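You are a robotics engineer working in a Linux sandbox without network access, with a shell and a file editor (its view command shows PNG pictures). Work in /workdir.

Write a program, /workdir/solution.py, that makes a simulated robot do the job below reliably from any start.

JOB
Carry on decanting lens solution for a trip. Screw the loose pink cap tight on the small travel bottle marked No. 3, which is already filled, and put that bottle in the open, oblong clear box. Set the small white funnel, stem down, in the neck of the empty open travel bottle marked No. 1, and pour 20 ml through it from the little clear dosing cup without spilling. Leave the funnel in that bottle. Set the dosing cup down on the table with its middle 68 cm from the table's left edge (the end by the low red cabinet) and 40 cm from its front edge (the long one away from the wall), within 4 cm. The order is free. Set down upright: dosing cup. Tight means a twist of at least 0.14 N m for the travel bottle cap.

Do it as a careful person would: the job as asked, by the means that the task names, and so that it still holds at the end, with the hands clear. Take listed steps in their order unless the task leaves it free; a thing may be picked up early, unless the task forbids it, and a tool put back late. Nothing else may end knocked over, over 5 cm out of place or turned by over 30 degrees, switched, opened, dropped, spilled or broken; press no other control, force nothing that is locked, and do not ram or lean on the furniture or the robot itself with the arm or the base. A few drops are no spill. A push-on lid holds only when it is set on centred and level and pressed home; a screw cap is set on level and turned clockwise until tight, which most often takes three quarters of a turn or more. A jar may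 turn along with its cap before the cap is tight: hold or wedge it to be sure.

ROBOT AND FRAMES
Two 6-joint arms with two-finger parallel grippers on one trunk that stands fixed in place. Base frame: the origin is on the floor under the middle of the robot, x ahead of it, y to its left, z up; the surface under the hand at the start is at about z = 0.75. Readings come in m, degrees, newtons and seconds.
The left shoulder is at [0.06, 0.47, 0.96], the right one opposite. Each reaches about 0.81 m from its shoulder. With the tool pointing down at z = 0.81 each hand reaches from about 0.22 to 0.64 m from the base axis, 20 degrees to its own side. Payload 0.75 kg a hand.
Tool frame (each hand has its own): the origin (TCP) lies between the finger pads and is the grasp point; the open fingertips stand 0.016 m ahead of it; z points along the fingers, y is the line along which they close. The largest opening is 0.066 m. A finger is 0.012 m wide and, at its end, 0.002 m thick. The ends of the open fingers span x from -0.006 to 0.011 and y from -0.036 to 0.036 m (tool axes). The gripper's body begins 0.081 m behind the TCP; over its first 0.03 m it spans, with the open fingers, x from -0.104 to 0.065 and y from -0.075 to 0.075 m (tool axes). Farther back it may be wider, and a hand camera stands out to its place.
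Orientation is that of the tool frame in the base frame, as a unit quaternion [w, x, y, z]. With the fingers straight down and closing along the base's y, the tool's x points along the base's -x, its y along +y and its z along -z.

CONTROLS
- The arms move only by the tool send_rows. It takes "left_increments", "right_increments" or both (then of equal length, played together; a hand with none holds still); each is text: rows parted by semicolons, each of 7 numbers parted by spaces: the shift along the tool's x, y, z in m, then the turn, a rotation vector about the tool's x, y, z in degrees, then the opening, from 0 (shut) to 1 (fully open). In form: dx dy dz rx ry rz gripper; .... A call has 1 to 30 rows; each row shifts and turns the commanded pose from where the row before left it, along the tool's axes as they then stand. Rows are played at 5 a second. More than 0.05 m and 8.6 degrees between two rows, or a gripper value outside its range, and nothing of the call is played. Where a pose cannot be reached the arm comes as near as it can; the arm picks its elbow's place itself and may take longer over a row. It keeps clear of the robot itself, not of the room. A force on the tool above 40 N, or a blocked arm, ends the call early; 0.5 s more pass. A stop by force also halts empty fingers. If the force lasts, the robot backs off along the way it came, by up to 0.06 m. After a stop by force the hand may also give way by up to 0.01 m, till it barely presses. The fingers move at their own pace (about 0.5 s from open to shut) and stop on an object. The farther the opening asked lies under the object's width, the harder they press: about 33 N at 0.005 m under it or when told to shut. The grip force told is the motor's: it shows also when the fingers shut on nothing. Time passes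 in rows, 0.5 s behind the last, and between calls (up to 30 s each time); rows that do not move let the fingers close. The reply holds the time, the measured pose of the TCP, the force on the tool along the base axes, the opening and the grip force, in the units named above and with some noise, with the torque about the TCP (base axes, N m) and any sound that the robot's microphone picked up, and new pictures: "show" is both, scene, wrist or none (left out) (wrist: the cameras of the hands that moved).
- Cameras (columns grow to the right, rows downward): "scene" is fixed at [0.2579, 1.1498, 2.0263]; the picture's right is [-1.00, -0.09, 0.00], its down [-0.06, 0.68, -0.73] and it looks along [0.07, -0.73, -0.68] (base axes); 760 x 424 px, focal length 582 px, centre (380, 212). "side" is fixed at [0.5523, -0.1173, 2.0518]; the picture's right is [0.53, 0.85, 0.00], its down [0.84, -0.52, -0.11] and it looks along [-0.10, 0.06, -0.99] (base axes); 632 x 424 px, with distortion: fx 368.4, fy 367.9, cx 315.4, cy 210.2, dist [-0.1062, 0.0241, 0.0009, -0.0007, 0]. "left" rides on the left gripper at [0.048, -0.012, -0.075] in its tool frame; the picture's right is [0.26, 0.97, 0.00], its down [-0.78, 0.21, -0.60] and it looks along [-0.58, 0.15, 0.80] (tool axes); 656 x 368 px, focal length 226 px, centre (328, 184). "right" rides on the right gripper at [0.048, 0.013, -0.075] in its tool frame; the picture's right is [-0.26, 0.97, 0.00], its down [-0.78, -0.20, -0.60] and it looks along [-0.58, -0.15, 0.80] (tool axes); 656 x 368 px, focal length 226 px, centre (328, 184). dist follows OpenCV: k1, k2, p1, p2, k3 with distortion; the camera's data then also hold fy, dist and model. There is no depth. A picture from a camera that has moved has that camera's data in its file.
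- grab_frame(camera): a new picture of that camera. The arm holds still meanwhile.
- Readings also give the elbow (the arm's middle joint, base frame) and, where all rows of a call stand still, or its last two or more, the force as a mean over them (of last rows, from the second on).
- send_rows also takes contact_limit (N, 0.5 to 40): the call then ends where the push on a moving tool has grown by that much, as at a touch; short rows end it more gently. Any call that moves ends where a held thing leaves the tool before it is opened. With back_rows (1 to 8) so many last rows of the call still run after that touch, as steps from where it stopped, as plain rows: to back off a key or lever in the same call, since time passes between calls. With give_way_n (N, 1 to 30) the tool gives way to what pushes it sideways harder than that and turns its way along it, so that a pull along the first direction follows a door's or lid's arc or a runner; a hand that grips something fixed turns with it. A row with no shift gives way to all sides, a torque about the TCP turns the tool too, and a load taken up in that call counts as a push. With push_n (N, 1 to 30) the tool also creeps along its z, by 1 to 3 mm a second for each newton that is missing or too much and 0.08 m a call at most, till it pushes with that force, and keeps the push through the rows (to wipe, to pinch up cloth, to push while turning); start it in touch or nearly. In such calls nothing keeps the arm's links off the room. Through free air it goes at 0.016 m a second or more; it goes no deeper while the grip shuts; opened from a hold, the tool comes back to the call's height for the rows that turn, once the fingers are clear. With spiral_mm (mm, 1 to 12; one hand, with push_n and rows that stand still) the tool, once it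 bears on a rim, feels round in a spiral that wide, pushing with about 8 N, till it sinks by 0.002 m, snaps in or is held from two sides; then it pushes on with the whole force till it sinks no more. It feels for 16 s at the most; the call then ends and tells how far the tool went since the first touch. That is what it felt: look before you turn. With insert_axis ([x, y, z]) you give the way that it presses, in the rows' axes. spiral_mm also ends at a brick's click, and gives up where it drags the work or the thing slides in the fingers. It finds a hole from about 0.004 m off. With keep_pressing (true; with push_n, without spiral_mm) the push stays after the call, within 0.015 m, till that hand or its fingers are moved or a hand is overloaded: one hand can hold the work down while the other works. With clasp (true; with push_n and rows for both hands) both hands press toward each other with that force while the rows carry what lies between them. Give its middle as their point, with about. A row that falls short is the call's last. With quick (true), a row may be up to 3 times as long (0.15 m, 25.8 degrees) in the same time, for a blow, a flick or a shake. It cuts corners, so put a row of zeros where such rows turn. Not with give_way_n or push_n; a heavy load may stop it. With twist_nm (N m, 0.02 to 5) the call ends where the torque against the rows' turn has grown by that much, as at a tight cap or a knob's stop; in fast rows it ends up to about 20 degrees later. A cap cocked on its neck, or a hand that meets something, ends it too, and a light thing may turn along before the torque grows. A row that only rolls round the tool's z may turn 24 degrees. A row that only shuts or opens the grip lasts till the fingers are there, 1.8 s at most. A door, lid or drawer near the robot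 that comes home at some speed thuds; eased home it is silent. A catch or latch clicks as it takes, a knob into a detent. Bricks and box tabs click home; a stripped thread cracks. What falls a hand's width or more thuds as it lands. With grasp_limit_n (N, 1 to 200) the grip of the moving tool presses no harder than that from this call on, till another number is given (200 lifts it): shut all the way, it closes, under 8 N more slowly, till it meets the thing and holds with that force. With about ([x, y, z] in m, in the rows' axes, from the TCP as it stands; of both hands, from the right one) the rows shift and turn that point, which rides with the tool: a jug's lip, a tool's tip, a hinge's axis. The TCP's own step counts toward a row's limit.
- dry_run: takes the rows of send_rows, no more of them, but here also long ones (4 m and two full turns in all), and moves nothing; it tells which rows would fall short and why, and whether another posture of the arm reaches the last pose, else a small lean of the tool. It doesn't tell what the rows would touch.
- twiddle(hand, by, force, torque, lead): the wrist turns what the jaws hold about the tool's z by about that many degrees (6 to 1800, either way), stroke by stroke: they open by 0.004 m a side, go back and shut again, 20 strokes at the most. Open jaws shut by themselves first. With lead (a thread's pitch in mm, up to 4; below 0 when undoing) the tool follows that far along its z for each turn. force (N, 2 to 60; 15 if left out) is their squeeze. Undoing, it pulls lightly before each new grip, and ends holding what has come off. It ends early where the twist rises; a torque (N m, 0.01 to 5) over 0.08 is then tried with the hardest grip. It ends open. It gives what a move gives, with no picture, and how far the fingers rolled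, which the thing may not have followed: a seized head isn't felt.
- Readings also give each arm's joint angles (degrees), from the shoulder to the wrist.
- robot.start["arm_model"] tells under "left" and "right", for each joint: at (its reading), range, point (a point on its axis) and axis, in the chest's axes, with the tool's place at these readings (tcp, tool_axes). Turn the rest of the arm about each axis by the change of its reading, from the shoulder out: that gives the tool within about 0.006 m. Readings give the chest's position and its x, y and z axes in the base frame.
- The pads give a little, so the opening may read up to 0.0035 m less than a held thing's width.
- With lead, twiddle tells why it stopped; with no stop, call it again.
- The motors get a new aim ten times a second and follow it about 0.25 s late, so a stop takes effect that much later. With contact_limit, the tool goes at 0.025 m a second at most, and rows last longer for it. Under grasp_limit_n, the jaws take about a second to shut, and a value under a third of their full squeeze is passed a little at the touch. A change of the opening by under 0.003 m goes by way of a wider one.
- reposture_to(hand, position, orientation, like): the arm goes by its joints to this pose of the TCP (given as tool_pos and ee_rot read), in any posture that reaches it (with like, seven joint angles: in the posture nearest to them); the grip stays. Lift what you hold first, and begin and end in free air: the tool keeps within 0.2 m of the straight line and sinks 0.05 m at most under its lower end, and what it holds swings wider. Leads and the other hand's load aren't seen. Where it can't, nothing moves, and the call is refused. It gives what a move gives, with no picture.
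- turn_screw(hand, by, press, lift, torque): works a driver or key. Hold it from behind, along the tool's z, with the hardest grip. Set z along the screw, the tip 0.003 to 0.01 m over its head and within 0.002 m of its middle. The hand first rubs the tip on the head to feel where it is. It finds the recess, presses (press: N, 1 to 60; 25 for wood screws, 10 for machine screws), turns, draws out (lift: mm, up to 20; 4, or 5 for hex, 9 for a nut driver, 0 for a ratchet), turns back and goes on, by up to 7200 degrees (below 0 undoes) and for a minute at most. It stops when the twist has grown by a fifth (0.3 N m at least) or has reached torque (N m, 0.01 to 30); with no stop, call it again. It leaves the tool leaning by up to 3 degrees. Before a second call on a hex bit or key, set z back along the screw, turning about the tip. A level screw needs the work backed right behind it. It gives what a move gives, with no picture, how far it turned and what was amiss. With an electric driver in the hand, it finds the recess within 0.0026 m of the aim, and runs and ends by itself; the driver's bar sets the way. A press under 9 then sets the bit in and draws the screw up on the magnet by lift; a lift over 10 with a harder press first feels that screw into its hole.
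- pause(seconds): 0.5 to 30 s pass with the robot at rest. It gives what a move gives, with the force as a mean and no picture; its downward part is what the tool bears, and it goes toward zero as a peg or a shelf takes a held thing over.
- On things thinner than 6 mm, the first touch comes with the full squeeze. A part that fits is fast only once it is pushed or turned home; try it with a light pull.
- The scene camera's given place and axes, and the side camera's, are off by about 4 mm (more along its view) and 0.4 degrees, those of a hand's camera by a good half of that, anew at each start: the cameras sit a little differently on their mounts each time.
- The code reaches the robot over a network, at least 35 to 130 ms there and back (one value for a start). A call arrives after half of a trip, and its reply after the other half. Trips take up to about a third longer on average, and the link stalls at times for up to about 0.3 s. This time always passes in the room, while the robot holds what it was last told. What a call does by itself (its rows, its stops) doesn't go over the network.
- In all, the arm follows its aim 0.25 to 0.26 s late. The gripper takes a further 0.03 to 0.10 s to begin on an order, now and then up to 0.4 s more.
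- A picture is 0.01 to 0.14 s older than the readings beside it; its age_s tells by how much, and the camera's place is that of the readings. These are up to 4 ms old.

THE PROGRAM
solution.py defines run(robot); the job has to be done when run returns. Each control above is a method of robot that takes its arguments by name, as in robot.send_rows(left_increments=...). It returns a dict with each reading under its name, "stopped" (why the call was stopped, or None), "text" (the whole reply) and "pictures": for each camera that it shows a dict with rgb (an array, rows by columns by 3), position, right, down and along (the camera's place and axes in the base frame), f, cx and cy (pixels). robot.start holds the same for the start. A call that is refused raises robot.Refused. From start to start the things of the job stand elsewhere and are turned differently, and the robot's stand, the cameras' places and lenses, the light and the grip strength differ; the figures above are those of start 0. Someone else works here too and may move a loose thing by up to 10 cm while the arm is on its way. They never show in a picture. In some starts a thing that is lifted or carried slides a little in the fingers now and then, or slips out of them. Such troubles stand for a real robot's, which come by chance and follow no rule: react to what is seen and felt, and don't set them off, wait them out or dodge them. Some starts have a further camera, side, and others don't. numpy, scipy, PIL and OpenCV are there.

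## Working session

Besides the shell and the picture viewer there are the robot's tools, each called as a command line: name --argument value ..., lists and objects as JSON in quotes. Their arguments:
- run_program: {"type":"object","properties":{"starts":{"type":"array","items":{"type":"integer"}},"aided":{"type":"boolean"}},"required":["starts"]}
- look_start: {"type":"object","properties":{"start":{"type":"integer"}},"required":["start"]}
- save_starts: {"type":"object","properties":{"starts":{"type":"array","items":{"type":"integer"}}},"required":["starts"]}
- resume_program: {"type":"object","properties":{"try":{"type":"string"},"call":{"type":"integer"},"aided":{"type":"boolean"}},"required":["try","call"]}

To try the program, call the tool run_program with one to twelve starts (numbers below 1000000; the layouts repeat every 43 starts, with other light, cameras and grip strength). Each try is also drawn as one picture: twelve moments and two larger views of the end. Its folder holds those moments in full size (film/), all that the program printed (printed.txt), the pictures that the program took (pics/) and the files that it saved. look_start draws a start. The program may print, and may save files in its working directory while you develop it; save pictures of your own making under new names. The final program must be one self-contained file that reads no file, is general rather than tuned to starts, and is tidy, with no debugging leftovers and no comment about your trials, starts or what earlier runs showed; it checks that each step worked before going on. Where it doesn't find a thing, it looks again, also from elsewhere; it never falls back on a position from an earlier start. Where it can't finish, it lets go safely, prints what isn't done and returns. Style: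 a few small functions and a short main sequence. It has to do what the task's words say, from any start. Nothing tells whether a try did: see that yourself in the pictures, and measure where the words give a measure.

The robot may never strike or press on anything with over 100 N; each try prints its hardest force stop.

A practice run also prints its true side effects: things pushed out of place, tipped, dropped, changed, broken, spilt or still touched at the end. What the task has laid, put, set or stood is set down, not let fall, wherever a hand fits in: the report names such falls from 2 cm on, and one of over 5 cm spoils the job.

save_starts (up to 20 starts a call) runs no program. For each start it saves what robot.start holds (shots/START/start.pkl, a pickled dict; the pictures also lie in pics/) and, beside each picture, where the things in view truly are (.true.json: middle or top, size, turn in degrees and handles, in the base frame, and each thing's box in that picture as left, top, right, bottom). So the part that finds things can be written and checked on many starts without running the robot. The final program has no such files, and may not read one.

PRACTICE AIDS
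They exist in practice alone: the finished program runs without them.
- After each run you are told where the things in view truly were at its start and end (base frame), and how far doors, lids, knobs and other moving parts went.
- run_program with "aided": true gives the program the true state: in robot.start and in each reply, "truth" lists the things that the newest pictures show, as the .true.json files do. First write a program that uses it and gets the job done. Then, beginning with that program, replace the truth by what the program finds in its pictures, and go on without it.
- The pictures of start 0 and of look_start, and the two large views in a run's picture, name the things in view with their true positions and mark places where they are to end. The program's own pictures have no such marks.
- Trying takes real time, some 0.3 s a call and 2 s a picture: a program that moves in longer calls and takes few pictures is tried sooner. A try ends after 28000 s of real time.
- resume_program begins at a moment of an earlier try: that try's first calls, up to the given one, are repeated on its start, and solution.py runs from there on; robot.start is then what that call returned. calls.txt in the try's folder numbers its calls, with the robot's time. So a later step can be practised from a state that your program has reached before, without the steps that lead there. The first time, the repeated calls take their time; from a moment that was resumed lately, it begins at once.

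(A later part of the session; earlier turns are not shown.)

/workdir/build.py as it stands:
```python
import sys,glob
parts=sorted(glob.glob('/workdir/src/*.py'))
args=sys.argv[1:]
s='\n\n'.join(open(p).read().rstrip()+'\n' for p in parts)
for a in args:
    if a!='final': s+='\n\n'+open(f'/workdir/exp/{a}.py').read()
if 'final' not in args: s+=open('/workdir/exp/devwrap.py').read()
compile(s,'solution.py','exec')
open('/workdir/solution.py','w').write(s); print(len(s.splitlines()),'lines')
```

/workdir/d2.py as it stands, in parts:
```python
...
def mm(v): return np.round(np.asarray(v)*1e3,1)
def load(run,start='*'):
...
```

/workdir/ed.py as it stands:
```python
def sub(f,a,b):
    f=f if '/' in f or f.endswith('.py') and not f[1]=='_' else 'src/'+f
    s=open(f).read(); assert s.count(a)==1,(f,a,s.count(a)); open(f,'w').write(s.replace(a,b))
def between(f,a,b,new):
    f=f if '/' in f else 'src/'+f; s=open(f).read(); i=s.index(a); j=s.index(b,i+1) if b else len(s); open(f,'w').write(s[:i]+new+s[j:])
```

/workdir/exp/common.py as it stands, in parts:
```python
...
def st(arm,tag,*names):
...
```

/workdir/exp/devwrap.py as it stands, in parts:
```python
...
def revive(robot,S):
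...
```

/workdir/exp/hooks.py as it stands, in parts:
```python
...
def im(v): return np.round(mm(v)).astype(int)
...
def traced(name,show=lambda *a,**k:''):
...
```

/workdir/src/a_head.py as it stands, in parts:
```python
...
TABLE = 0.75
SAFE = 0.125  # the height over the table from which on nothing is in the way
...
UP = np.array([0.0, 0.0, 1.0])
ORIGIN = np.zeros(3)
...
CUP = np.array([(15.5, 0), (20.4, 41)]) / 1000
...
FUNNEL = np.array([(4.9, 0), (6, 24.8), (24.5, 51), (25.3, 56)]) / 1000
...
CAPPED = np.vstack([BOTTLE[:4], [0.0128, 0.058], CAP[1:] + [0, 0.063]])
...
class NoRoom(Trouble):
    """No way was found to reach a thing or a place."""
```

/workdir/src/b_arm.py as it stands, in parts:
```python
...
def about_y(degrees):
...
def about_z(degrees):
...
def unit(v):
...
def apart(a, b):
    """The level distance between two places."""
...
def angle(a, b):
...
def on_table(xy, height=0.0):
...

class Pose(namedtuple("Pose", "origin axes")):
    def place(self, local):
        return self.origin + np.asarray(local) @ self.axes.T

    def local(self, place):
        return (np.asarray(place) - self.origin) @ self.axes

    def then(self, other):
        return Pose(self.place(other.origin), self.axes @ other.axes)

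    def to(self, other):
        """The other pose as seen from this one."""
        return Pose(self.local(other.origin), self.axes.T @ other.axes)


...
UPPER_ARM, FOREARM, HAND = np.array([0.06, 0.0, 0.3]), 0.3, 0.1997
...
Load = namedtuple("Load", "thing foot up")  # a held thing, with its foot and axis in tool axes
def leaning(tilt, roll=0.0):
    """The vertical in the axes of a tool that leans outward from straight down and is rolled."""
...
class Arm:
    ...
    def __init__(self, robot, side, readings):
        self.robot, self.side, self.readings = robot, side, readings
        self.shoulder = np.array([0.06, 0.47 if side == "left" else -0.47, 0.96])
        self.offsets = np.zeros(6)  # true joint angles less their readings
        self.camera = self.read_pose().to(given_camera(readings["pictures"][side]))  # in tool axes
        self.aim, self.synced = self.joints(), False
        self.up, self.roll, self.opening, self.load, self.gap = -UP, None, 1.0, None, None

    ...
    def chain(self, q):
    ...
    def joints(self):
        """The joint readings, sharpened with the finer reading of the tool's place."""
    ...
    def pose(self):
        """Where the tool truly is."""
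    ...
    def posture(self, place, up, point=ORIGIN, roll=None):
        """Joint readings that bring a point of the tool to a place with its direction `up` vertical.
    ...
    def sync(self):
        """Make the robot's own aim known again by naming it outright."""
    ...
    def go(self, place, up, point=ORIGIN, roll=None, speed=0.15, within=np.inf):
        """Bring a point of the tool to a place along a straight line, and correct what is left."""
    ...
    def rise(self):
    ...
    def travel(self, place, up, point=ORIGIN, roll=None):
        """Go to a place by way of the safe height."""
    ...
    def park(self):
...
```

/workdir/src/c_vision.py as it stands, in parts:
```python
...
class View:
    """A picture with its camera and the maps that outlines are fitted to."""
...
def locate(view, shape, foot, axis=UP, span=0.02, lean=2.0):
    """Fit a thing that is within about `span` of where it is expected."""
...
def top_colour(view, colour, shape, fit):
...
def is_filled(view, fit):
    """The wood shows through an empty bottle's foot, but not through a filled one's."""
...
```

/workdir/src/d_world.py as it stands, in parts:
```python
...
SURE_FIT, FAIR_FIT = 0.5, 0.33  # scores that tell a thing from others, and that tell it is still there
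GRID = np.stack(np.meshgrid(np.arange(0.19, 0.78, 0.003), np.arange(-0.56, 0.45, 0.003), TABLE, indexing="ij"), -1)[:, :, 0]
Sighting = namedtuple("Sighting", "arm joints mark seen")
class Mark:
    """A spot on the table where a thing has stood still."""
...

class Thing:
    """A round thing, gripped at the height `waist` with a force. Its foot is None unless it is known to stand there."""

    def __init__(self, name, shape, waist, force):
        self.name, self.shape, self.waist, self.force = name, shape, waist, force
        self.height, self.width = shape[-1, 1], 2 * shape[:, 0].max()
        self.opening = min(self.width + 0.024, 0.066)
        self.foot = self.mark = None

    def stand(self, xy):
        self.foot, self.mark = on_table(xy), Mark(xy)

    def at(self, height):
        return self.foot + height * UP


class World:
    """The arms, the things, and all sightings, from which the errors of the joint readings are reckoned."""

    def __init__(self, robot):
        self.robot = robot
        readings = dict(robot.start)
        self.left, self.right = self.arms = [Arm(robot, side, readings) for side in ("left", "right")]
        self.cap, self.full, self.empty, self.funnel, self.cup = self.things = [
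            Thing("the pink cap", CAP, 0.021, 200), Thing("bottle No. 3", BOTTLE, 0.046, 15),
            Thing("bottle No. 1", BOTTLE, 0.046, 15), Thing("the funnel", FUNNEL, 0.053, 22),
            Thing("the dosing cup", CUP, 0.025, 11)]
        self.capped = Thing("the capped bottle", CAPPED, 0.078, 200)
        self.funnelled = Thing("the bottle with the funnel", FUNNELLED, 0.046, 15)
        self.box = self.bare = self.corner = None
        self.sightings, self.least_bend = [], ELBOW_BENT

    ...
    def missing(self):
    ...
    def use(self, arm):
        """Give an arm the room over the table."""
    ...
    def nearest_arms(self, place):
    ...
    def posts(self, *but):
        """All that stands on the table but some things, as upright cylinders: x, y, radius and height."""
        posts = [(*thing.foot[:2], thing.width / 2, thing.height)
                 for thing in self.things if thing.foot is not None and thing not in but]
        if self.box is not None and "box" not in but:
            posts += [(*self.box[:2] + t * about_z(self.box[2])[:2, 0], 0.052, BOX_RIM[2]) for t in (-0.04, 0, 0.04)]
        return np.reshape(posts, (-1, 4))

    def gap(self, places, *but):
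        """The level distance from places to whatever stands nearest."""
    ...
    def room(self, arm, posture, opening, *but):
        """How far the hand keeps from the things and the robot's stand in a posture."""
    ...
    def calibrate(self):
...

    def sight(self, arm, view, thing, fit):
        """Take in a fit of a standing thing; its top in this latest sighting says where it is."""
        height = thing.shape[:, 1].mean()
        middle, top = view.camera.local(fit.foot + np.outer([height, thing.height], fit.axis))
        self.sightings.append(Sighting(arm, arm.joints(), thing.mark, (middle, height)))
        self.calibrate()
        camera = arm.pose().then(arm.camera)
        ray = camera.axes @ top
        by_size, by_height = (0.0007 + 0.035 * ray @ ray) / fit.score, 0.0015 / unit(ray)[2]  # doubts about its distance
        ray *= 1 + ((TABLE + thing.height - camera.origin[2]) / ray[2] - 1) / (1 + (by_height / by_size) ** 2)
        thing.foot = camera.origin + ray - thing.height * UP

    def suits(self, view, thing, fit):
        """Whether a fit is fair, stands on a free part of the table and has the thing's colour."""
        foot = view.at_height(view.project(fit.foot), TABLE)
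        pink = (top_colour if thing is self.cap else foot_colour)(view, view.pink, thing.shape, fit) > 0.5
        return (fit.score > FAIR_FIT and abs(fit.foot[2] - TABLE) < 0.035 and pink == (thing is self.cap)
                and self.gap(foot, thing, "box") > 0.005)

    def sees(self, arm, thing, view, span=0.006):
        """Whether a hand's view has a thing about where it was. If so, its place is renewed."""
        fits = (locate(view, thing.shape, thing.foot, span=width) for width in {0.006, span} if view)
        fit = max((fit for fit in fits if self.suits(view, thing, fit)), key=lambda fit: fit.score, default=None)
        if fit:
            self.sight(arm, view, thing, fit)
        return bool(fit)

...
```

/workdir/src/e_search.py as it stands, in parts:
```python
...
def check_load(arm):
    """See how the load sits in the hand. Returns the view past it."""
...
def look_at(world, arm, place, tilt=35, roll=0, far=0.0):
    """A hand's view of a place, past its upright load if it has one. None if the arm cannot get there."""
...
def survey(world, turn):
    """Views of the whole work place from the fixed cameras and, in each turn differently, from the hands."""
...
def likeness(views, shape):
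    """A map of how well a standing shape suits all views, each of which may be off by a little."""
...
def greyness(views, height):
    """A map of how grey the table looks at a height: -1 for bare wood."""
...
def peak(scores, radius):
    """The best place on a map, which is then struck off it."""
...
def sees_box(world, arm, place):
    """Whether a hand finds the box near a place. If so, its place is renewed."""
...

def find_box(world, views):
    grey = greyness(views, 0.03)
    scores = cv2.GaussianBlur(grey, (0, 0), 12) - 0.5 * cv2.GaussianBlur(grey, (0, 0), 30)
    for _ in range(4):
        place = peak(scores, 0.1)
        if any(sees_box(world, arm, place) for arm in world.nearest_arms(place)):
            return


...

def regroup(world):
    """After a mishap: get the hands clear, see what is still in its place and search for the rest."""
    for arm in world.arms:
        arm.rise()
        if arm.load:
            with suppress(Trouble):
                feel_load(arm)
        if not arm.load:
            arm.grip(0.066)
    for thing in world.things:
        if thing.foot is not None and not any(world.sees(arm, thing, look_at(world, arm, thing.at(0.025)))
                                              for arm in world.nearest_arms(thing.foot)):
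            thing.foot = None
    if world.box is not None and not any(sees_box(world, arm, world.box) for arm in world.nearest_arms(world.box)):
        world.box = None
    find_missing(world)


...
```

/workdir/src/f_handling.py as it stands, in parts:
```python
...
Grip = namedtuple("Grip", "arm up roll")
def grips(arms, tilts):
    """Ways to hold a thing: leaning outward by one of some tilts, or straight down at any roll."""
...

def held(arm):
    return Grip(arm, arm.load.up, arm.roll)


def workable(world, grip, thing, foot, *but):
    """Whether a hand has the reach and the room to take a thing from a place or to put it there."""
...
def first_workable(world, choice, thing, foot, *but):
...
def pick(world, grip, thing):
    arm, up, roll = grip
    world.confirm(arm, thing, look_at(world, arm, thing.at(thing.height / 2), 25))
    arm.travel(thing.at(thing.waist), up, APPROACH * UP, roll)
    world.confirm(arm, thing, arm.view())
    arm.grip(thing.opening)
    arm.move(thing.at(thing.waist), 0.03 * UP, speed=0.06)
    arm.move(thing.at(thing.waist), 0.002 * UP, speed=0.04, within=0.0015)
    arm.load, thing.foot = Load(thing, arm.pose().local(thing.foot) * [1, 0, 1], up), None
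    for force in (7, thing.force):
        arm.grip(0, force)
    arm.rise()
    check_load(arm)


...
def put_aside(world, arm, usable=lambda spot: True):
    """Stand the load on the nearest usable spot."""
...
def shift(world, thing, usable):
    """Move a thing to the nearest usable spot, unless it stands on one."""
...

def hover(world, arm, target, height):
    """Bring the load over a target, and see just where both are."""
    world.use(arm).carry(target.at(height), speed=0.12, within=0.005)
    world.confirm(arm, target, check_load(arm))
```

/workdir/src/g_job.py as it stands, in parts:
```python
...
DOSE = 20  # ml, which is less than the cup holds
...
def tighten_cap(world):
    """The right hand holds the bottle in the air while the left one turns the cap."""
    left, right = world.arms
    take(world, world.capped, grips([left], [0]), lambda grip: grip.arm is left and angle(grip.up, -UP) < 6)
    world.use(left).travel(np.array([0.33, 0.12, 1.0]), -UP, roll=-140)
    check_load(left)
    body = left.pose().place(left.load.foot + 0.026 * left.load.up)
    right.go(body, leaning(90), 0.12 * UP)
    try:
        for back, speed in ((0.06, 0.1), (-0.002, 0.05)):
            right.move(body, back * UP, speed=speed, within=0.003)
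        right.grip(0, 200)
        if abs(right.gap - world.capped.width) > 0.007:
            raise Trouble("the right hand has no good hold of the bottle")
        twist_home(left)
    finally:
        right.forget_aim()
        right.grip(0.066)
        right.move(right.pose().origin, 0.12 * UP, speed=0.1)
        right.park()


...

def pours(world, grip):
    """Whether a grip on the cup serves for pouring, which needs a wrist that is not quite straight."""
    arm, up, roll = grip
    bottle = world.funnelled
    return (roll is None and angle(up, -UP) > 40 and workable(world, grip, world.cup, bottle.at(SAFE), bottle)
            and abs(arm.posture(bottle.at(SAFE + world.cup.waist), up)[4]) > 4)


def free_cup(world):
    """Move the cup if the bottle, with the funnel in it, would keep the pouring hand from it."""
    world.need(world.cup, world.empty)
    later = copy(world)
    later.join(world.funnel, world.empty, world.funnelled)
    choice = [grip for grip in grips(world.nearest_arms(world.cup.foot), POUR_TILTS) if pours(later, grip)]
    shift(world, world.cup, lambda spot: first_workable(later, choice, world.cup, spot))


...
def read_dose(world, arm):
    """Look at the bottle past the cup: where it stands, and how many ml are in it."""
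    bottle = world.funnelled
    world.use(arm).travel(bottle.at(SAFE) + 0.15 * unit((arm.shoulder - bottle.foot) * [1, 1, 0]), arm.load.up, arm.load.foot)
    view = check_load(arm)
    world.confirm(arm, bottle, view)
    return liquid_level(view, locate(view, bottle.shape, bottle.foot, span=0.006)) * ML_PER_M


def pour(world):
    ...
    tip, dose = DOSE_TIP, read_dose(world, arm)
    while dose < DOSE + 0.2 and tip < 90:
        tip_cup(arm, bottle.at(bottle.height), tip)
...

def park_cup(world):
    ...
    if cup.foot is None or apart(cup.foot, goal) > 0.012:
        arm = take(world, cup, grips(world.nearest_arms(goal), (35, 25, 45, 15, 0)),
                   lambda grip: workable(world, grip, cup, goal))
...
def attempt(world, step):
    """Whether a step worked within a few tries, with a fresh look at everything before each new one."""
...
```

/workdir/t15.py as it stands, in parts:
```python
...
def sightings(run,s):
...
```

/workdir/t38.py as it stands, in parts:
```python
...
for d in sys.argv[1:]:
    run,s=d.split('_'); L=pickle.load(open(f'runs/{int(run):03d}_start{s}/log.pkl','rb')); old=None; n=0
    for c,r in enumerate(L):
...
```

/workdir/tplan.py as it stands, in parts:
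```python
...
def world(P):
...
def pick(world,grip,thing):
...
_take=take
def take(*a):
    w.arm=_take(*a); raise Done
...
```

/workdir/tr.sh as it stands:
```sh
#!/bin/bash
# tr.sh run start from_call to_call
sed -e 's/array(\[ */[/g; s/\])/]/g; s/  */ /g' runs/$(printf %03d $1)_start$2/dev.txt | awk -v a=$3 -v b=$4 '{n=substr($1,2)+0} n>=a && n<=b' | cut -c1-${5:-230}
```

View /workdir/o.jpg

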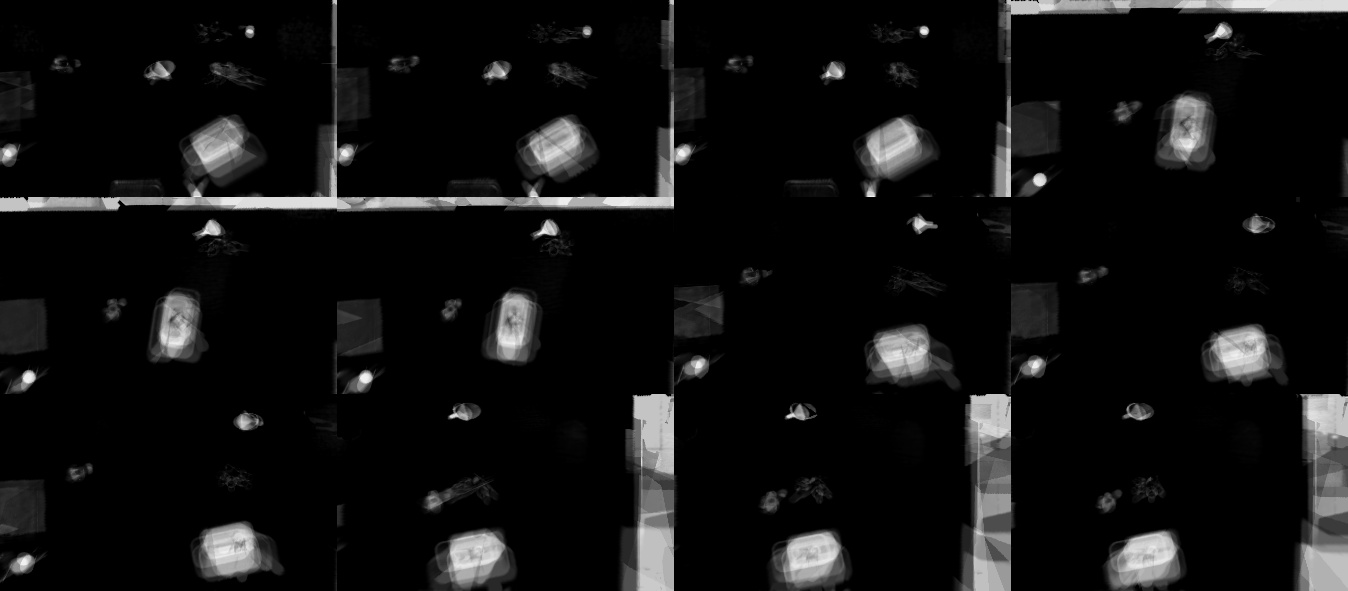

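```bash
cd /workdir && cat > t45.py <<'E'
from d2 import *
import time
D=pickle.load(open('lying.pkl','rb'))
for i,d in enumerate(D):
    if d['side']!='scene': continue
    if len([1 for e in D[:i] if e['side']=='scene' and e['name'][:5]==d['name'][:5]])>2: continue
    G=[d]+[e for e in D[i+1:i+8] if e['side']!='scene']; G=G[:1+sum(e['side']=='side' for e in G)+6]
    views=[View(e['picture'],Pose(*e['camera'])) for e in G]
    m=greyness(views,0.02); sc=cv2.GaussianBlur(m,(0,0),4)-cv2.GaussianBlur(m,(0,0),14)
    out=[]
    for k in range(3):
        v=sc.max(); p=peak(sc,0.04); out.append('%.2f d%.0f'%(v,1e3*apart(p,d['truth']['centre'])))
    print(d['name'],len(views),out)
ims=[]
def lying(tilt,heading): return about_z(heading)@about_y(tilt)@UP
for s in ('38_4 ','38_14','38_15','29_16'):
    E=sorted([d for d in D if d['name'].startswith(s) and d['side'] in('left','right') and 60<d['px'][0]<600 and 40<d['px'][1]<200],key=lambda d:d['far'])
    for d in E[:40:8]:
        v=View(d['picture'],Pose(*d['camera'])); t0=time.time(); place=np.array(d['truth']['centre'])+[.012,-.008,0]; place[2]=TABLE+0.0046+0.036*0.358
        fits=[locate(v,FUNNEL,place-0.036*lying(69,h),lying(69,h),0.03,15) for h in range(0,360,30)]
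        f=max(fits,key=lambda f:f.score); st=locate(v,FUNNEL,on_table(place),UP,0.03,3)
        print(d['name'],'%.2f'%d['far'],np.round(sorted(x.score for x in fits)[::-1][:4],2),'tilt %.0f head %.0f'%(angle(f.axis,UP),np.degrees(np.arctan2(f.axis[1],f.axis[0]))),'z',mm(f.foot[2]-TABLE),'err',mm(f.foot+.028*f.axis-d['truth']['centre']),'stand %.2f'%st.score,'%.1fs'%(time.time()-t0))
E
python3 t45.py | head -40
```

```text
38_4 c261 8 ['1.26 d13', '0.99 d295', '0.93 d500']
38_4 c287 8 ['1.26 d13', '0.99 d292', '0.95 d500']
38_4 c321 8 ['1.24 d13', '1.02 d292', '0.99 d502']
38_14 c234 8 ['1.11 d364', '1.06 d686', '1.00 d16']
38_14 c267 8 ['1.06 d688', '1.03 d366', '1.03 d16']
38_14 c300 8 ['1.08 d364', '1.04 d688', '1.03 d16']
38_15 c213 8 ['1.06 d21', '1.02 d554', '0.94 d804']
38_15 c245 8 ['1.06 d21', '1.04 d557', '0.97 d804']
38_15 c277 8 ['1.20 d18', '1.04 d557', '1.00 d804']
29_16 c226 8 ['1.16 d12', '1.10 d275', '0.73 d416']
29_16 c274 8 ['1.13 d9', '1.09 d278', '0.78 d398']
29_16 c322 8 ['1.20 d12', '1.09 d275', '0.78 d398']
38_4 c437 0.23 [0.9  0.88 0.23 0.23] tilt 69 head 127 z 4.5 err [ 0.8  0.5 -0.5] stand 0.15 0.2s
38_4 c441 0.26 [0.92 0.89 0.59 0.41] tilt 69 head 123 z 4.3 err [-0.8 -0.4 -0.7] stand 0.19 0.2s
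38_4 c308 0.39 [0.68 0.66 0.52 0.39] tilt 58 head 156 z -5.7 err [ 6.1 11.8 -5.8] stand 0.14 0.2s
38_4 c457 0.39 [0.92 0.91 0.46 0.35] tilt 69 head 126 z 2.4 err [ 1.4  0.8 -2.7] stand 0.30 0.2s
38_4 c242 0.41 [0.85 0.82 0.79 0.44] tilt 71 head 120 z 6.2 err [-3.6  0.6  0.4] stand 0.18 0.2s
38_14 c522 0.22 [0.87 0.35 0.23 0.23] tilt 70 head 120 z 5.1 err [-1.2 -0.3 -0.1] stand 0.12 0.2s
38_14 c488 0.23 [0.86 0.63 0.31 0.27] tilt 70 head 120 z 4.9 err [-1.4  0.1 -0.3] stand 0.13 0.2s
38_14 c260 0.25 [0.93 0.9  0.88 0.44] tilt 70 head 119 z 8.0 err [-1.6 -0.4  2.5] stand 0.25 0.2s
38_14 c498 0.36 [0.91 0.9  0.33 0.32] tilt 69 head 120 z 6.1 err [-2.5  1.1  1.1] stand 0.20 0.2s
38_14 c313 0.39 [0.9  0.89 0.48 0.32] tilt 70 head 120 z -0.7 err [ 0.2  3.  -6.3] stand 0.25 0.2s
38_15 c506 0.22 [0.95 0.38 0.29 0.27] tilt 69 head -89 z 3.6 err [ 6.8  2.8 -1.4] stand 0.17 0.2s
38_15 c454 0.25 [0.93 0.57 0.44 0.4 ] tilt 69 head -89 z 5.0 err [5.4 3.  0. ] stand 0.39 0.2s
38_15 c394 0.47 [0.92 0.85 0.71 0.43] tilt 69 head -90 z 4.8 err [ 4.4  4.5 -0.1] stand 0.48 0.2s
38_15 c496 0.60 [0.92 0.88 0.75 0.68] tilt 70 head -87 z 8.9 err [3.8 0.5 3.4] stand 0.19 0.2s
29_16 c397 0.21 [0.81 0.52 0.28 0.26] tilt 70 head 101 z 5.0 err [ 1.  -0.1 -0.3] stand 0.12 0.2s
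29_16 c493 0.22 [0.77 0.52 0.25 0.22] tilt 70 head 100 z 5.2 err [ 1.4  0.2 -0.2] stand 0.14 0.2s
29_16 c409 0.23 [0.9  0.89 0.43 0.35] tilt 68 head 101 z 3.2 err [ 0.8  1.3 -1.5] stand 0.15 0.2s
29_16 c671 0.24 [0.58 0.43 0.22 0.21] tilt 71 head 99 z -0.7 err [ 5.4  6.  -6.4] stand 0.18 0.2s
29_16 c295 0.25 [0.88 0.87 0.51 0.4 ] tilt 68 head 100 z 2.4 err [ 1.   1.4 -2. ] stand 0.16 0.2s
```

```bash
cd /workdir && cp -r src src_bak7 && python3 - <<'E'
from ed import *
sub('src/b_arm.py','''class Pose(namedtuple''','''def tilted(tilt, toward):
    """The direction that is tilted from the vertical toward another."""
    return about_z(np.degrees(np.arctan2(toward[1], toward[0]))) @ about_y(tilt) @ UP


class Pose(namedtuple''')
between('src/d_world.py','class Thing:','class World:','''class Thing:
    """A round thing, gripped at the height `waist` with a force. Its foot is None unless it is known to rest there."""

    def __init__(self, name, shape, waist, force, fallen=0):
        self.name, self.shape, self.waist, self.force = name, shape, waist, force
        self.height, self.width = shape[-1, 1], 2 * shape[:, 0].max()
        self.opening = min(self.width + 0.024, 0.066)
        self.fallen, self.tilt, self.axis = fallen, 0, UP  # its tilt when it has toppled, and at present
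        self.foot = self.mark = None

    def rest(self, xy, axis=UP):
        """Where its foot is when it rests on the table with some axis."""
        return on_table(xy, max(self.shape @ [apart(axis, ORIGIN), -axis[2]]))

    def stand(self, xy, tilt=0, toward=UP):
        self.tilt, self.axis = tilt, tilted(tilt, toward)
        self.foot = self.rest(xy, self.axis)
        self.mark = Mark(self.at(self.height / 2))

    def at(self, height):
        return self.foot + height * self.axis

    def posts(self):
        """The room that it takes, as upright cylinders: x, y, radius and height."""
        heights = np.linspace(0, self.height, 3 if self.tilt else 1)
        return [(*self.at(height)[:2], self.width / 2, self.width if self.tilt else self.height) for height in heights]


''')
sub('src/d_world.py','Thing("the funnel", FUNNEL, 0.053, 22)','Thing("the funnel", FUNNEL, 0.053, 22, fallen=69)')
sub('src/d_world.py','Thing("the capped bottle", CAPPED, 0.078, 200)','Thing("the capped bottle", CAPPED, 0.078, 200, fallen=90)')
sub('src/d_world.py','''        """All that stands on the table but some things, as upright cylinders: x, y, radius and height."""
        posts = [(*thing.foot[:2], thing.width / 2, thing.height)
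                 for thing in self.things if thing.foot is not None and thing not in but]
''','''        """The room that is taken by all but some things."""
        posts = [post for thing in self.things if thing.foot is not None and thing not in but for post in thing.posts()]
''')
between('src/d_world.py','    def sight(','    def suits(','''    def sight(self, arm, view, thing, fit):
        """Take in a fit of a resting thing; its top in this latest sighting says where it is."""
        thing.axis = tilted(thing.tilt, fit.axis)
        along = np.array([thing.shape[:, 1].mean(), thing.height])
        middle, top = view.camera.local(fit.foot + np.outer(along, fit.axis))
        middle_z, top_z = thing.rest(fit.foot, thing.axis)[2] + along * thing.axis[2]
        self.sightings.append(Sighting(arm, arm.joints(), thing.mark, (middle, middle_z - TABLE)))
        self.calibrate()
        camera = arm.pose().then(arm.camera)
        ray = camera.axes @ top
        by_size, by_height = (0.0007 + 0.035 * ray @ ray) / fit.score, 0.0015 / unit(ray)[2]  # doubts about its distance
        ray *= 1 + ((top_z - camera.origin[2]) / ray[2] - 1) / (1 + (by_height / by_size) ** 2)
        thing.foot = camera.origin + ray - thing.height * thing.axis

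''')
sub('src/d_world.py','''        fits = (locate(view, thing.shape, thing.foot, span=width) for width in {0.006, span} if view)
''','''        fits = (locate(view, thing.shape, thing.foot, thing.axis, width, 2 + thing.tilt / 10) for width in {0.006, span} if view)
''')
between('src/e_search.py','def find_box','def regroup','''def grey_patches(views, height, size):
    """A map of how much greyer it is within a patch than around it."""
    grey = greyness(views, height)
    return cv2.GaussianBlur(grey, (0, 0), size / 0.012) - 0.5 * cv2.GaussianBlur(grey, (0, 0), size / 0.0048)


def find_box(world, views):
    scores = grey_patches(views, 0.03, 0.144)
    for _ in range(4):
        place = peak(scores, 0.1)
        if any(sees_box(world, arm, place) for arm in world.nearest_arms(place)):
            return


def recognise(world, arm, place, wanted, tilt=0):
    """Look at a place from close by, and take note if one of the wanted things rests there with some tilt."""
    view = look_at(world, arm, place + 0.025 * UP)
    twins = {world.full, world.empty} if {world.full, world.empty} <= set(wanted) else ()
    axes = [about_z(heading) @ about_y(tilt) @ UP for heading in range(0, 360 if tilt else 1, 20)]
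    for span in (0.015, 0.035) if view else ():
        fits = [(locate(view, thing.shape, thing.rest(place - 0.6 * thing.height * axis, axis), axis, span, 3 + tilt / 6), thing)
                for thing in wanted for axis in axes]
        for fit, thing in sorted(fits, key=lambda pair: -pair[0].score):
            mistaken = (thing in twins and is_filled(view, fit) != (thing is world.full)
                        or thing is world.cup and top_colour(view, view.shade, CUP, fit) > 125  # a jar with a white lid
                        or tilt and abs(angle(fit.axis, UP) - tilt) > 8)
            if fit.score > SURE_FIT and world.suits(view, thing, fit) and not mistaken:
                thing.stand(fit.foot, tilt, fit.axis)
                world.sight(arm, view, thing, fit)
                return True
    return False


def find_standing(world, views):
    maps = {thing: likeness(views, thing.shape) for thing in world.missing()}
    for _ in range(len(maps) + 3):
        wanted = world.missing()
        if wanted:
            scores = np.where(world.gap(GRID) > 0.015, np.max([maps[thing] for thing in wanted], axis=0), -1)
            place = peak(scores, 0.025)
            for scores_of_one in maps.values():
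                scores_of_one[np.isinf(scores)] = -1
            any(recognise(world, arm, place, wanted) for arm in world.nearest_arms(place))


def find_fallen(world, views, thing):
    scores = np.where(world.gap(GRID) > 0.01, grey_patches(views, 0.02, 0.05), -9)
    if thing.mark:
        scores -= np.linalg.norm(GRID[..., :2] - thing.mark.xy, axis=2)
    for _ in range(3):
        place = peak(scores, 0.04)
        if any(recognise(world, arm, place, [thing], thing.fallen) for arm in world.nearest_arms(place)):
            return


def find_missing(world):
    """Search, with other views in each turn, till the box and all things are recognised."""
    for turn in range(3):
        if not world.missing() and world.box is not None:
            return
        views = survey(world, turn)
        world.bare = greyness(views, 0) < -0.3
        if world.box is None:
            find_box(world, views)
        find_standing(world, views)
        for thing in world.missing():
            if thing.fallen:
                find_fallen(world, views, thing)


''')
sub('src/e_search.py','''    for thing in world.things:
        thing.foot = on_table(thing.mark.xy)
''','''    for thing in world.things:
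        thing.foot = thing.rest(thing.mark.xy - thing.shape[:, 1].mean() * thing.axis[:2], thing.axis)
''')
sub('src/f_handling.py','''def held(arm):''','''def righting_grips(arms, thing):
    """Ways to take a fallen thing with the camera's side toward its foot, so that leaning the hand rights it."""
    for lean in (40, 33, 20, 0):
        for arm in arms:
            postures = {roll: arm.posture(thing.at(thing.waist), leaning(-lean), roll=roll) for roll in range(-170, 171, 4)}
            skews = [(angle(arm.chain(q + arm.offsets).axes[:2, 0], -thing.axis[:2]), roll)
                     for roll, q in postures.items() if q is not None]
            if skews and min(skews)[0] < 14:
                yield Grip(arm, leaning(-lean), min(skews)[1])


def held(arm):''')
sub('src/f_handling.py','''    arm.load, thing.foot = Load(thing, arm.pose().local(thing.foot) * [1, 0, 1], up), None
''','''    tool, level = arm.pose(), np.array([1, 0, 1])  # the closing fingers centre the thing
    arm.load, thing.foot = Load(thing, tool.local(thing.foot) * level, unit(thing.axis @ tool.axes * level)), None
''')
between('src/f_handling.py','def take(','def hover','''def pick_fallen(world, thing):
    middle = thing.at(thing.waist)
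    grip = first_workable(world, righting_grips(world.nearest_arms(middle), thing), thing, middle - thing.waist * UP)
    if not grip:
        raise NoRoom(f"there is no way to right {thing.name}")
    pick(world, grip, thing)
    grip.arm.roll = None
    grip.arm.park()
    check_load(grip.arm)


def take(world, thing, choice, serves=lambda grip: True):
    """Get a thing into a hand, with one of a choice of grips that serves for what comes next."""
    for arm in world.arms:
        if arm.load and arm.load.thing is not thing:
            put_aside(world, arm)
    if thing.foot is not None and thing.tilt:
        pick_fallen(world, thing)
    flattest = max(angle(grip.up, -UP) for grip in choice)
    for arm in world.arms:
        if arm.load and angle(arm.load.up, -UP) < flattest + 6 and serves(held(arm)):
            return arm
    choice = list(filter(serves, choice))
    shift(world, thing, lambda spot: first_workable(world, choice, thing, spot))
    grip = first_workable(world, choice, thing, thing.foot)
    if not grip:
        raise NoRoom(f"there is no way to grip {thing.name}")
    pick(world, grip, thing)
    return grip.arm


''')
sub('src/g_job.py','lambda grip: grip.arm is left and angle(grip.up, -UP) < 6)','lambda grip: grip.arm is left)')
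sub('src/g_job.py','grips(world.nearest_arms(goal), (35, 25, 45, 15, 0))','grips(world.nearest_arms(goal), (35, 25, 45, 15, 0, 50, 55))')
between('src/g_job.py','def pours(','def free_cup','''def lookout(grip, bottle):
    """The place for the cup from which the hand's camera has the whole bottle in view."""
    return bottle.at(SAFE) + 0.005 * (angle(grip.up, -UP) - 25) * unit((grip.arm.shoulder - bottle.foot) * [1, 1, 0])


def pours(world, grip):
    """Whether a grip on the cup serves for pouring, which needs a wrist that is not quite straight."""
    arm, up, roll = grip
    bottle, waist = world.funnelled, world.cup.waist * UP
    return (roll is None and angle(up, -UP) > 40 and workable(world, grip, world.cup, bottle.at(SAFE), bottle)
            and abs(arm.posture(bottle.at(SAFE) + waist, up)[4]) > 4
            and world.room(arm, arm.posture(lookout(grip, bottle) + waist, up, -0.015 * UP), 0.035) > 0)


''')
sub('src/g_job.py','''    world.use(arm).travel(bottle.at(SAFE) + 0.15 * unit((arm.shoulder - bottle.foot) * [1, 1, 0]), arm.load.up, arm.load.foot)
''','''    world.use(arm).travel(lookout(held(arm), bottle), arm.load.up, arm.load.foot)
''')
sub('src/g_job.py','dose < DOSE + 0.2','dose < DOSE + 0.4')
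E
grep -n "def park" -A8 src/b_arm.py; python3 tplan.py 2>&1 | head -40
```

```text
284:    def park(self):
285-        wrist = self.shoulder + [0.27, 0, 0.26]
286-        if not self.synced or apart(self.pose().place(-HAND * UP), wrist) > 0.02:
287-            self.rise()
288-            self.sync()
289-            self.travel(wrist, self.load.up if self.load else -UP, -HAND * UP, self.roll if self.load else 0)
290-
291-    def view(self):
292-        picture = self.rows([np.zeros(6)], show="wrist")["pictures"][self.side]
0 cap:l0 | ->1 bot:r45 | fun:l25 | cup:r55 | room 7 | 0s
1 3:l25 ->6 cap:l0 | ->1 bot:r35 | fun:r25 | cup:r55 | room 7 | 0s
2 cap:l0 | ->2 bot:l45 | fun:l32 | cup:r55 | room 7 | 0s
3 3:l25 ->6 cap:l0 | ->1 bot:r55 | fun:r25/-80 | cup:r55 | room 7 | 0s
4 3:l25 ->5 cap:l0 | ->1 bot:l35 | fun:l25 | cup:r50 | room 6 | 0s
5 cap:l0 | ->1 bot:l50 | cup:r25 ->4 fun:r25 | cup:r50 | room 6 | 0s
6 3:l25 ->5 cap:l0 | ->1 bot:l25 | fun:r25 | cup:r55 | room 7 | 0s
7 3:l25 ->3 cap:l0 | ->1 bot:l45 | fun:r25 | cup:r55 | room 7 | 0s
8 cap:l0 | ->1 bot:r35 | fun:l0 ->2 fun:l25 | cup:r55 | room 7 | 0s
9 cap:l0 | ->1 bot:l25 | fun:l25 | cup:r50 | room 6 | 0s
10 3:l25 ->7 cap:l0 | ->1 bot:l50 | fun:l25 ->3 fun:r32 | cup:r55 | room 7 | 1s
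11 3:l25 ->4 cap:l0/-40 | ->1 bot:r35 | cup:r35 ->2 fun:l15 ->2 fun:r25 | cup:r55 | room 7 | 1s
12 cap:l0 | ->1 bot:r35 | fun:l0/-40 ->3 fun:r25 | cup:r55 | room 7 | 1s
13 3:r35 ->13 cap:l0 | ->1 bot:r55 | fun:r25/-45 | cup:r55 | room 7 | 0s
14 cap:l0 | ->4 bot:r45 | fun:l0/-40 ->2 fun:l25 | cup:r50 | room 6 | 0s
15 cap:l0 | ->1 bot:l35 | fun:l25 | cup:r55 | room 7 | 0s
16 3:l25 ->1 cap:l0 | ->1 bot:r45 | fun:r0/80 ->4 fun:r25 | cup:r55 | room 7 | 1s
17 cap:l0 | ->1 bot:l35 | fun:l25 | cup:r50 | room 6 | 0s
18 3:l25 ->4 cap:l0 | ->1 bot:l35 | fun:r18 | cup:r55 | room 7 | 0s
19 cap:l0/-40 | ->6 bot:r45 | fun:r25 | cup:r55 | room 7 | 0s
20 3:l25 ->5 cap:l0 | ->1 bot:l45 | fun:l25 | cup:r50 | room 6 | 0s
21 cap:l0 | ->1 bot:r45 | fun:r25 | cup:r55 | room 7 | 0s
22 3:l25 ->2 cap:l0 | ->4 bot:r45 | fun:l25 | cup:r55 | room 7 | 0s
23 cap:l0 | ->1 bot:l25 | RELAX RELAX cup:r0/40 ->6 fun:r25 | cup:r55 | room 7 | 11s
25 3:l25 ->2 cap:l0 | ->1 bot:r35 | fun:l18 | cup:r55 | room 7 | 0s
26 cap:l0 | ->1 bot:l25 | fun:r25 | cup:r50 | room 6 | 0s
27 cap:l0 | ->1 bot:r35 | fun:r25 | cup:r55 | room 7 | 0s
28 3:l25 ->9 cap:l0 | ->1 bot:l45 | fun:l25 | cup:r55 | room 7 | 0s
29 cap:l0/-40 | ->6 bot:r55 | fun:l25 | cup:r55 | room 7 | 0s
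30 3:l25 ->7 cap:l0 | ->1 bot:r45 | fun:l0/-40 ->2 fun:r25/-80 | cup:r55 | room 7 | 1s
31 3:r25 ->15 cap:l0 | ->1 bot:r50 | fun:r25 | cup:r55 | room 7 | 0s
32 cap:l0 | ->1 bot:l25 | fun:l0/120 ->6 fun:l25 | cup:r55 | room 7 | 1s
```

```bash
cd /workdir && python3 - <<'E'
from ed import *
sub('src/b_arm.py','''        wrist = self.shoulder + [0.27, 0, 0.26]
        if not self.synced or apart(self.pose().place(-HAND * UP), wrist) > 0.02:
            self.rise()
            self.sync()
            self.travel(wrist, self''','''        if not self.synced or apart(self.pose().place(-HAND * UP), self.perch) > 0.02:
            self.rise()
            self.sync()
            self.travel(self.perch, self''')
sub('src/b_arm.py','''        self.offsets = np.zeros(6)''','''        self.perch = self.shoulder + [0.27, 0, 0.26]  # where the wrist is out of the way
        self.offsets = np.zeros(6)''')
sub('src/f_handling.py','''    grip.arm.roll = None
    grip.arm.park()
    check_load(grip.arm)
''','''    grip.arm.go(grip.arm.perch, grip.arm.load.up, -HAND * UP, speed=0.12)
''')
E
cat > state.py <<'E'
import sys,pickle,glob
S={}; A=sys.argv[1:]
for run,start,n in zip(A[::3],A[1::3],A[2::3]):
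    d=glob.glob(f'/workdir/runs/{int(run):03d}_start{start}')[0]
    L=pickle.load(open(d+'/log.pkl','rb')); n=int(n)
    first=sum(1 for _ in open(d+'/calls.txt'))-(len(L)-1)
    S[L[n-first]['t']]=L[n-first]['world']; print(d,first,L[n-first]['call'],L[n-first]['t'])
open('/workdir/exp/state.py','w').write('SNAPS='+repr(S)+'\ndef snap_of(robot): return SNAPS[min(SNAPS,key=lambda t:abs(t-robot.start["t"]))]\n')
E
./tr.sh 38 14 205 224 150; ./tr.sh 38 15 185 200 150;  ./tr.sh 29 16 200 218 150
```

```text
[206 t468] free_cup 
[206 t468] seat_funnel 
[206 t468] pick ('funnel', 'left', 0, -40)
[211 t480] sees l funnel True [0.86] moved [ 0.3 -0.9 0.6] err ([-2, -1], 0)
[214 t486] sees l funnel True [0.94] moved [0.1 0.7 0.5] err ([-2, 0], 0)
[221 t503] load l funnel 0 foot [-0.6 0. 55.1] up [0. 0. 0.] gap 0.0003 true tilt 69 err [-49 87 136] z 123 
[221 t503] TROUBLE the funnel is not in the hand
[221 t503] regroup 
[185 t433] load l b3 0.24 foot [44.7 0.1 65.8] up [0. 0. 0.] gap 0.0252 true tilt 1 err [6 0 2] z 24 rel 28
[191 t442] free_cup 
[191 t442] seat_funnel 
[191 t442] pick ('funnel', 'left', 25, None)
[194 t448] sees l funnel False [0.08] moved [0. 0. 0.] err ([7, -102], 69)
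[194 t448] TROUBLE the funnel is not where it should be
[194 t448] regroup 
[198 t452] sees l b1 True [0.74] moved [3.5 0.5 3.5] err ([5, 1], 0)
[200 t455] sees l funnel False [0.09] moved [0. 0. 0.] err ([7, -102], 69)
[202 t453] free_cup 
[202 t453] seat_funnel 
[202 t453] pick ('funnel', 'right', 0, 80)
[205 t460] sees r funnel True [0.7] moved [ 0.2 -1.2 0.2] err ([1, 2], 0)
[208 t468] sees r funnel True [0.91] moved [-0.4 0.9 0. ] err ([1, 3], 0)
[215 t485] load r funnel 0 foot [-0.3 -0. 54.8] up [0. 0. 0.] gap 0.0 true tilt 69 err [-20 105 131] z 118 
[215 t485] TROUBLE the funnel is not in the hand
[215 t485] regroup 
```

```bash
cd /workdir && python3 state.py 38 4 233 38 14 221 38 15 194 29 16 215 && cat > exp/e18.py <<'E'
traced('pick_fallen',lambda w,t:(im(t.foot).tolist(),np.round(t.axis,2)))
def run(robot):
    w=revive(robot,snap_of(robot))
    for a in w.arms: a.load=None
    regroup(w)
    print(attempt(w,seat_funnel))
E
python3 build.py common hooks state e18
```

```text
/workdir/runs/038_start4 0 send_rows 523.0
/workdir/runs/038_start14 0 send_rows 502.8
/workdir/runs/038_start15 0 send_rows 447.6
/workdir/runs/029_start16 0 send_rows 485.0
1547 lines
```

resume_program --try "038_start4" --call 233 --aided true

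```text
start 4: the program ran to its end; ended at 950 s after 274 calls; force stops 0; side effects: none; picture: runs/039_start4/film.png
truly, at the start (base frame, m): travel bottle middle [0.421, 0.036, 0.79], turned -6.0 degrees; travel box middle [0.611, 0.094, 0.78], turned -60.0 degrees; small funnel middle [0.342, 0.0, 0.778], turned -30.0 degrees; travel bottle middle [0.289, 0.073, 0.79], turned 78.0 degrees; dosing cup middle [0.381, -0.372, 0.771], turned -173.0 degrees; table top [0.565, -0.02, 0.75], turned -90.0 degrees; travel bottle cap middle [0.28, 0.19, 0.761], turned -90.0 degrees
truly, at the end (base frame, m): travel bottle middle [0.4, 0.115, 0.79], turned -2.0 degrees; travel box middle [0.611, 0.094, 0.78], turned -60.0 degrees; small funnel middle [0.288, 0.069, 0.834], turned -94.0 degrees; travel bottle middle [0.288, 0.069, 0.79], turned 79.0 degrees; dosing cup middle [0.381, -0.372, 0.771], turned -173.0 degrees; table top [0.565, -0.02, 0.75], turned -90.0 degrees; travel bottle cap middle [0.28, 0.19, 0.761], turned -90.0 degrees
truly, parts that move: lens solution bottle flip lid turns from 0 (shut) to 150 (open) degrees: -0 at the start, -0 to -0 on the way, -0 at the end; kitchen scale tare button slides from 0 (shut) to 2 (open) mm: -0 at the start, -0 to -0 on the way, -0 at the end
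seat_funnel: the funnel is not where it should be
True
```

resume_program --try "029_start16" --call 215 --aided true

```text
start 16: the program ran to its end; ended at 696 s after 93 calls; force stops 0; side effects: none; picture: runs/040_start16/film.png
truly, at the start (base frame, m): travel bottle middle [0.48, 0.147, 0.79], turned 92.0 degrees; travel box middle [0.661, -0.143, 0.78], turned 99.0 degrees; small funnel middle [0.226, -0.092, 0.778], turned 44.0 degrees; travel bottle middle [0.453, -0.138, 0.79], turned -43.0 degrees; dosing cup middle [0.51, -0.268, 0.771], turned 53.0 degrees; table top [0.615, -0.12, 0.75], turned -90.0 degrees; travel bottle cap middle [0.33, 0.09, 0.761], turned -90.0 degrees
truly, at the end (base frame, m): travel bottle middle [0.663, -0.146, 0.794], turned -47.0 degrees; travel box middle [0.658, -0.144, 0.78], turned 101.0 degrees; small funnel middle [0.246, -0.197, 0.765], turned 25.0 degrees; travel bottle middle [0.453, -0.138, 0.79], turned -43.0 degrees; dosing cup middle [0.51, -0.268, 0.771], turned 53.0 degrees; table top [0.615, -0.12, 0.75], turned -90.0 degrees; travel bottle cap middle [0.663, -0.146, 0.827], turned -45.0 degrees; lid middle [0.83, -0.25, 0.768], turned -90.0 degrees; travel bottle cap middle [0.83, -0.07, 0.761], turned -90.0 degrees
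truly, parts that move: lens solution bottle flip lid turns from 0 (shut) to 150 (open) degrees: -0 at the start, -0 to -0 on the way, -0 at the end
seat_funnel: there is no way to right the funnel
seat_funnel: there is no way to right the funnel
seat_funnel: there is no way to right the funnel
seat_funnel: there is no way to right the funnel
False
```

```bash
cd /workdir && ./tr.sh 39 4 20 400 190 | grep -v "True \[0...\] moved.*, 0)$" | head -60; ./tr.sh 40 16 15 50 190 | head -14
```

```text
[20 t561] sees l funnel False [0.11] moved [0. 0. 0.] err ([-68, 93], 69)
[28 t581] box l True ([-3, 0], 180)
[28 t581] find_missing ['funnel']
[56 t630] seat_funnel 
[56 t630] pick_fallen ([429, -114, 754], [-0.56, 0.75, 0.36])
[56 t630] pick ('funnel', 'right', 0, -78)
[58 t634] sees r funnel True [0.92] moved [-0.7 -0.3 0.2] err ([16, -21], 69)
[61 t642] sees r funnel True [0.88] moved [ 0.4 -0.4 0. ] err ([17, -22], 69)
[68 t658] load r funnel 0.73 foot [50.2 0.2 18.9] up [ 0.6 -53.9 -0. ] gap 0.0456 true tilt 70 err [ 2 0 -1] z 116 
[70 t670] set_down ('right', [520, -470, 750]
[73 t679] load r funnel 0 foot [50.2 0.2 18.9] up [0. 0. 0.] gap 0.0456 true tilt 1 err [ 0 -1 -1] z 24 
[79 t689] sees r funnel False [0.14] moved [0. 0. 0.] err ([-2, -1], 0)
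[79 t689] TROUBLE the funnel is not where it should be
[79 t689] regroup 
[89 t711] sees l b3 True [0.7] moved [ 0.1 0.3 -0. ] err ([2, 0], 0)
[95 t724] sees r funnel True [0.9] moved [ 0.9 -0. -0.2] err ([-1, -1], 0)
[101 t737] box l True ([-2, 0], 180)
[101 t737] find_missing []
[101 t737] seat_funnel 
[101 t737] pick ('funnel', 'right', 25, None)
[108 t749] sees r funnel True [0.9] moved [ 0.3 -0.4 0.1] err ([-1, -1], 0)
[115 t764] load r funnel 0.64 foot [23.5 0.8 49.4] up [ 0.9 -0.2 -0.4] gap 0.0451 true tilt 1 err [ 0 -1 -1] z 119 
[118 t775] load r funnel 0.79 foot [23.5 0.8 49.4] up [ 0.1 0.3 -0.1] gap 0.0451 true tilt 1 err [ 3 -1 -1] z 124 
[120 t778] load r funnel 0.75 foot [23.4 0.8 49.3] up [ 0. 0.2 -0. ] gap 0.0451 true tilt 1 err [3 0 0] z 99 
[137 t797] home 17 calls, miss [1. 1.5 2.6] aimed [0.1 0.8 3.6]
[138 t798] load r funnel 0.71 foot [23.2 0.8 49.5] up [-0. 0.1 0. ] gap 0.0451 true tilt 1 err [1 0 0] z 79 
[141 t801] load r funnel 0.76 foot [23.2 0.8 49.4] up [-0. 0.1 -0. ] gap 0.0451 true tilt 1 err [1 0 0] z 97 
[158 t821] home 17 calls, miss [0.2 0.3 2. ] aimed [0.3 1.1 4.6]
[159 t822] load r funnel 0.7 foot [24.6 -0. 48.2] up [-0.9 0.2 0.4] gap 0.0443 true tilt 2 err [1 0 1] z 80 
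[162 t825] load r funnel 0.79 foot [24.7 -0. 48. ] up [-0. -0.1 0. ] gap 0.0443 true tilt 1 err [ 2 -1 0] z 100 
[202 t868] home 40 calls, miss [-0.2 0.3 2.8] aimed [0.2 0.8 2.9]
[203 t868] load r funnel 0.7 foot [24.5 -0. 48.2] up [ 0. 0.2 -0. ] gap 0.0443 true tilt 1 err [ 1 -1 1] z 80 
[206 t872] load r funnel 0.79 foot [24.6 0. 48. ] up [ 0. -0.1 -0. ] gap 0.0443 true tilt 1 err [ 1 -1 0] z 98 
[225 t893] home 19 calls, miss [0.3 2. 2.8] aimed [0.5 0.7 3.3]
[226 t893] load r funnel 0.69 foot [24.5 0. 48.1] up [ 0. 0.1 -0. ] gap 0.0443 true tilt 1 err [1 0 1] z 80 
[229 t897] load r funnel 0.79 foot [24.6 0. 47.9] up [-0. -0.1 0. ] gap 0.0443 true tilt 1 err [ 1 -1 1] z 102 
[243 t913] home 14 calls, miss [0. 0.5 3.2] aimed [0.5 1.2 5.1]
[244 t914] load r funnel 0.7 foot [24.5 0. 48.1] up [ 0.1 0.1 -0. ] gap 0.0443 true tilt 1 err [ 2 -1 1] z 80 
[247 t917] load r funnel 0.76 foot [24.5 0. 48. ] up [-0.1 -0. 0. ] gap 0.0443 true tilt 1 err [2 0 1] z 99 
[267 t940] home 20 calls, miss [-0.7 -1. -3.1] aimed [-0.1 0.4 1.8]
[268 t940] load r funnel 0.65 foot [24.1 -0. 48.5] up [ 0. 0.4 -0. ] gap 0.0443 true tilt 1 err [ 2 -1 0] z 74 
```

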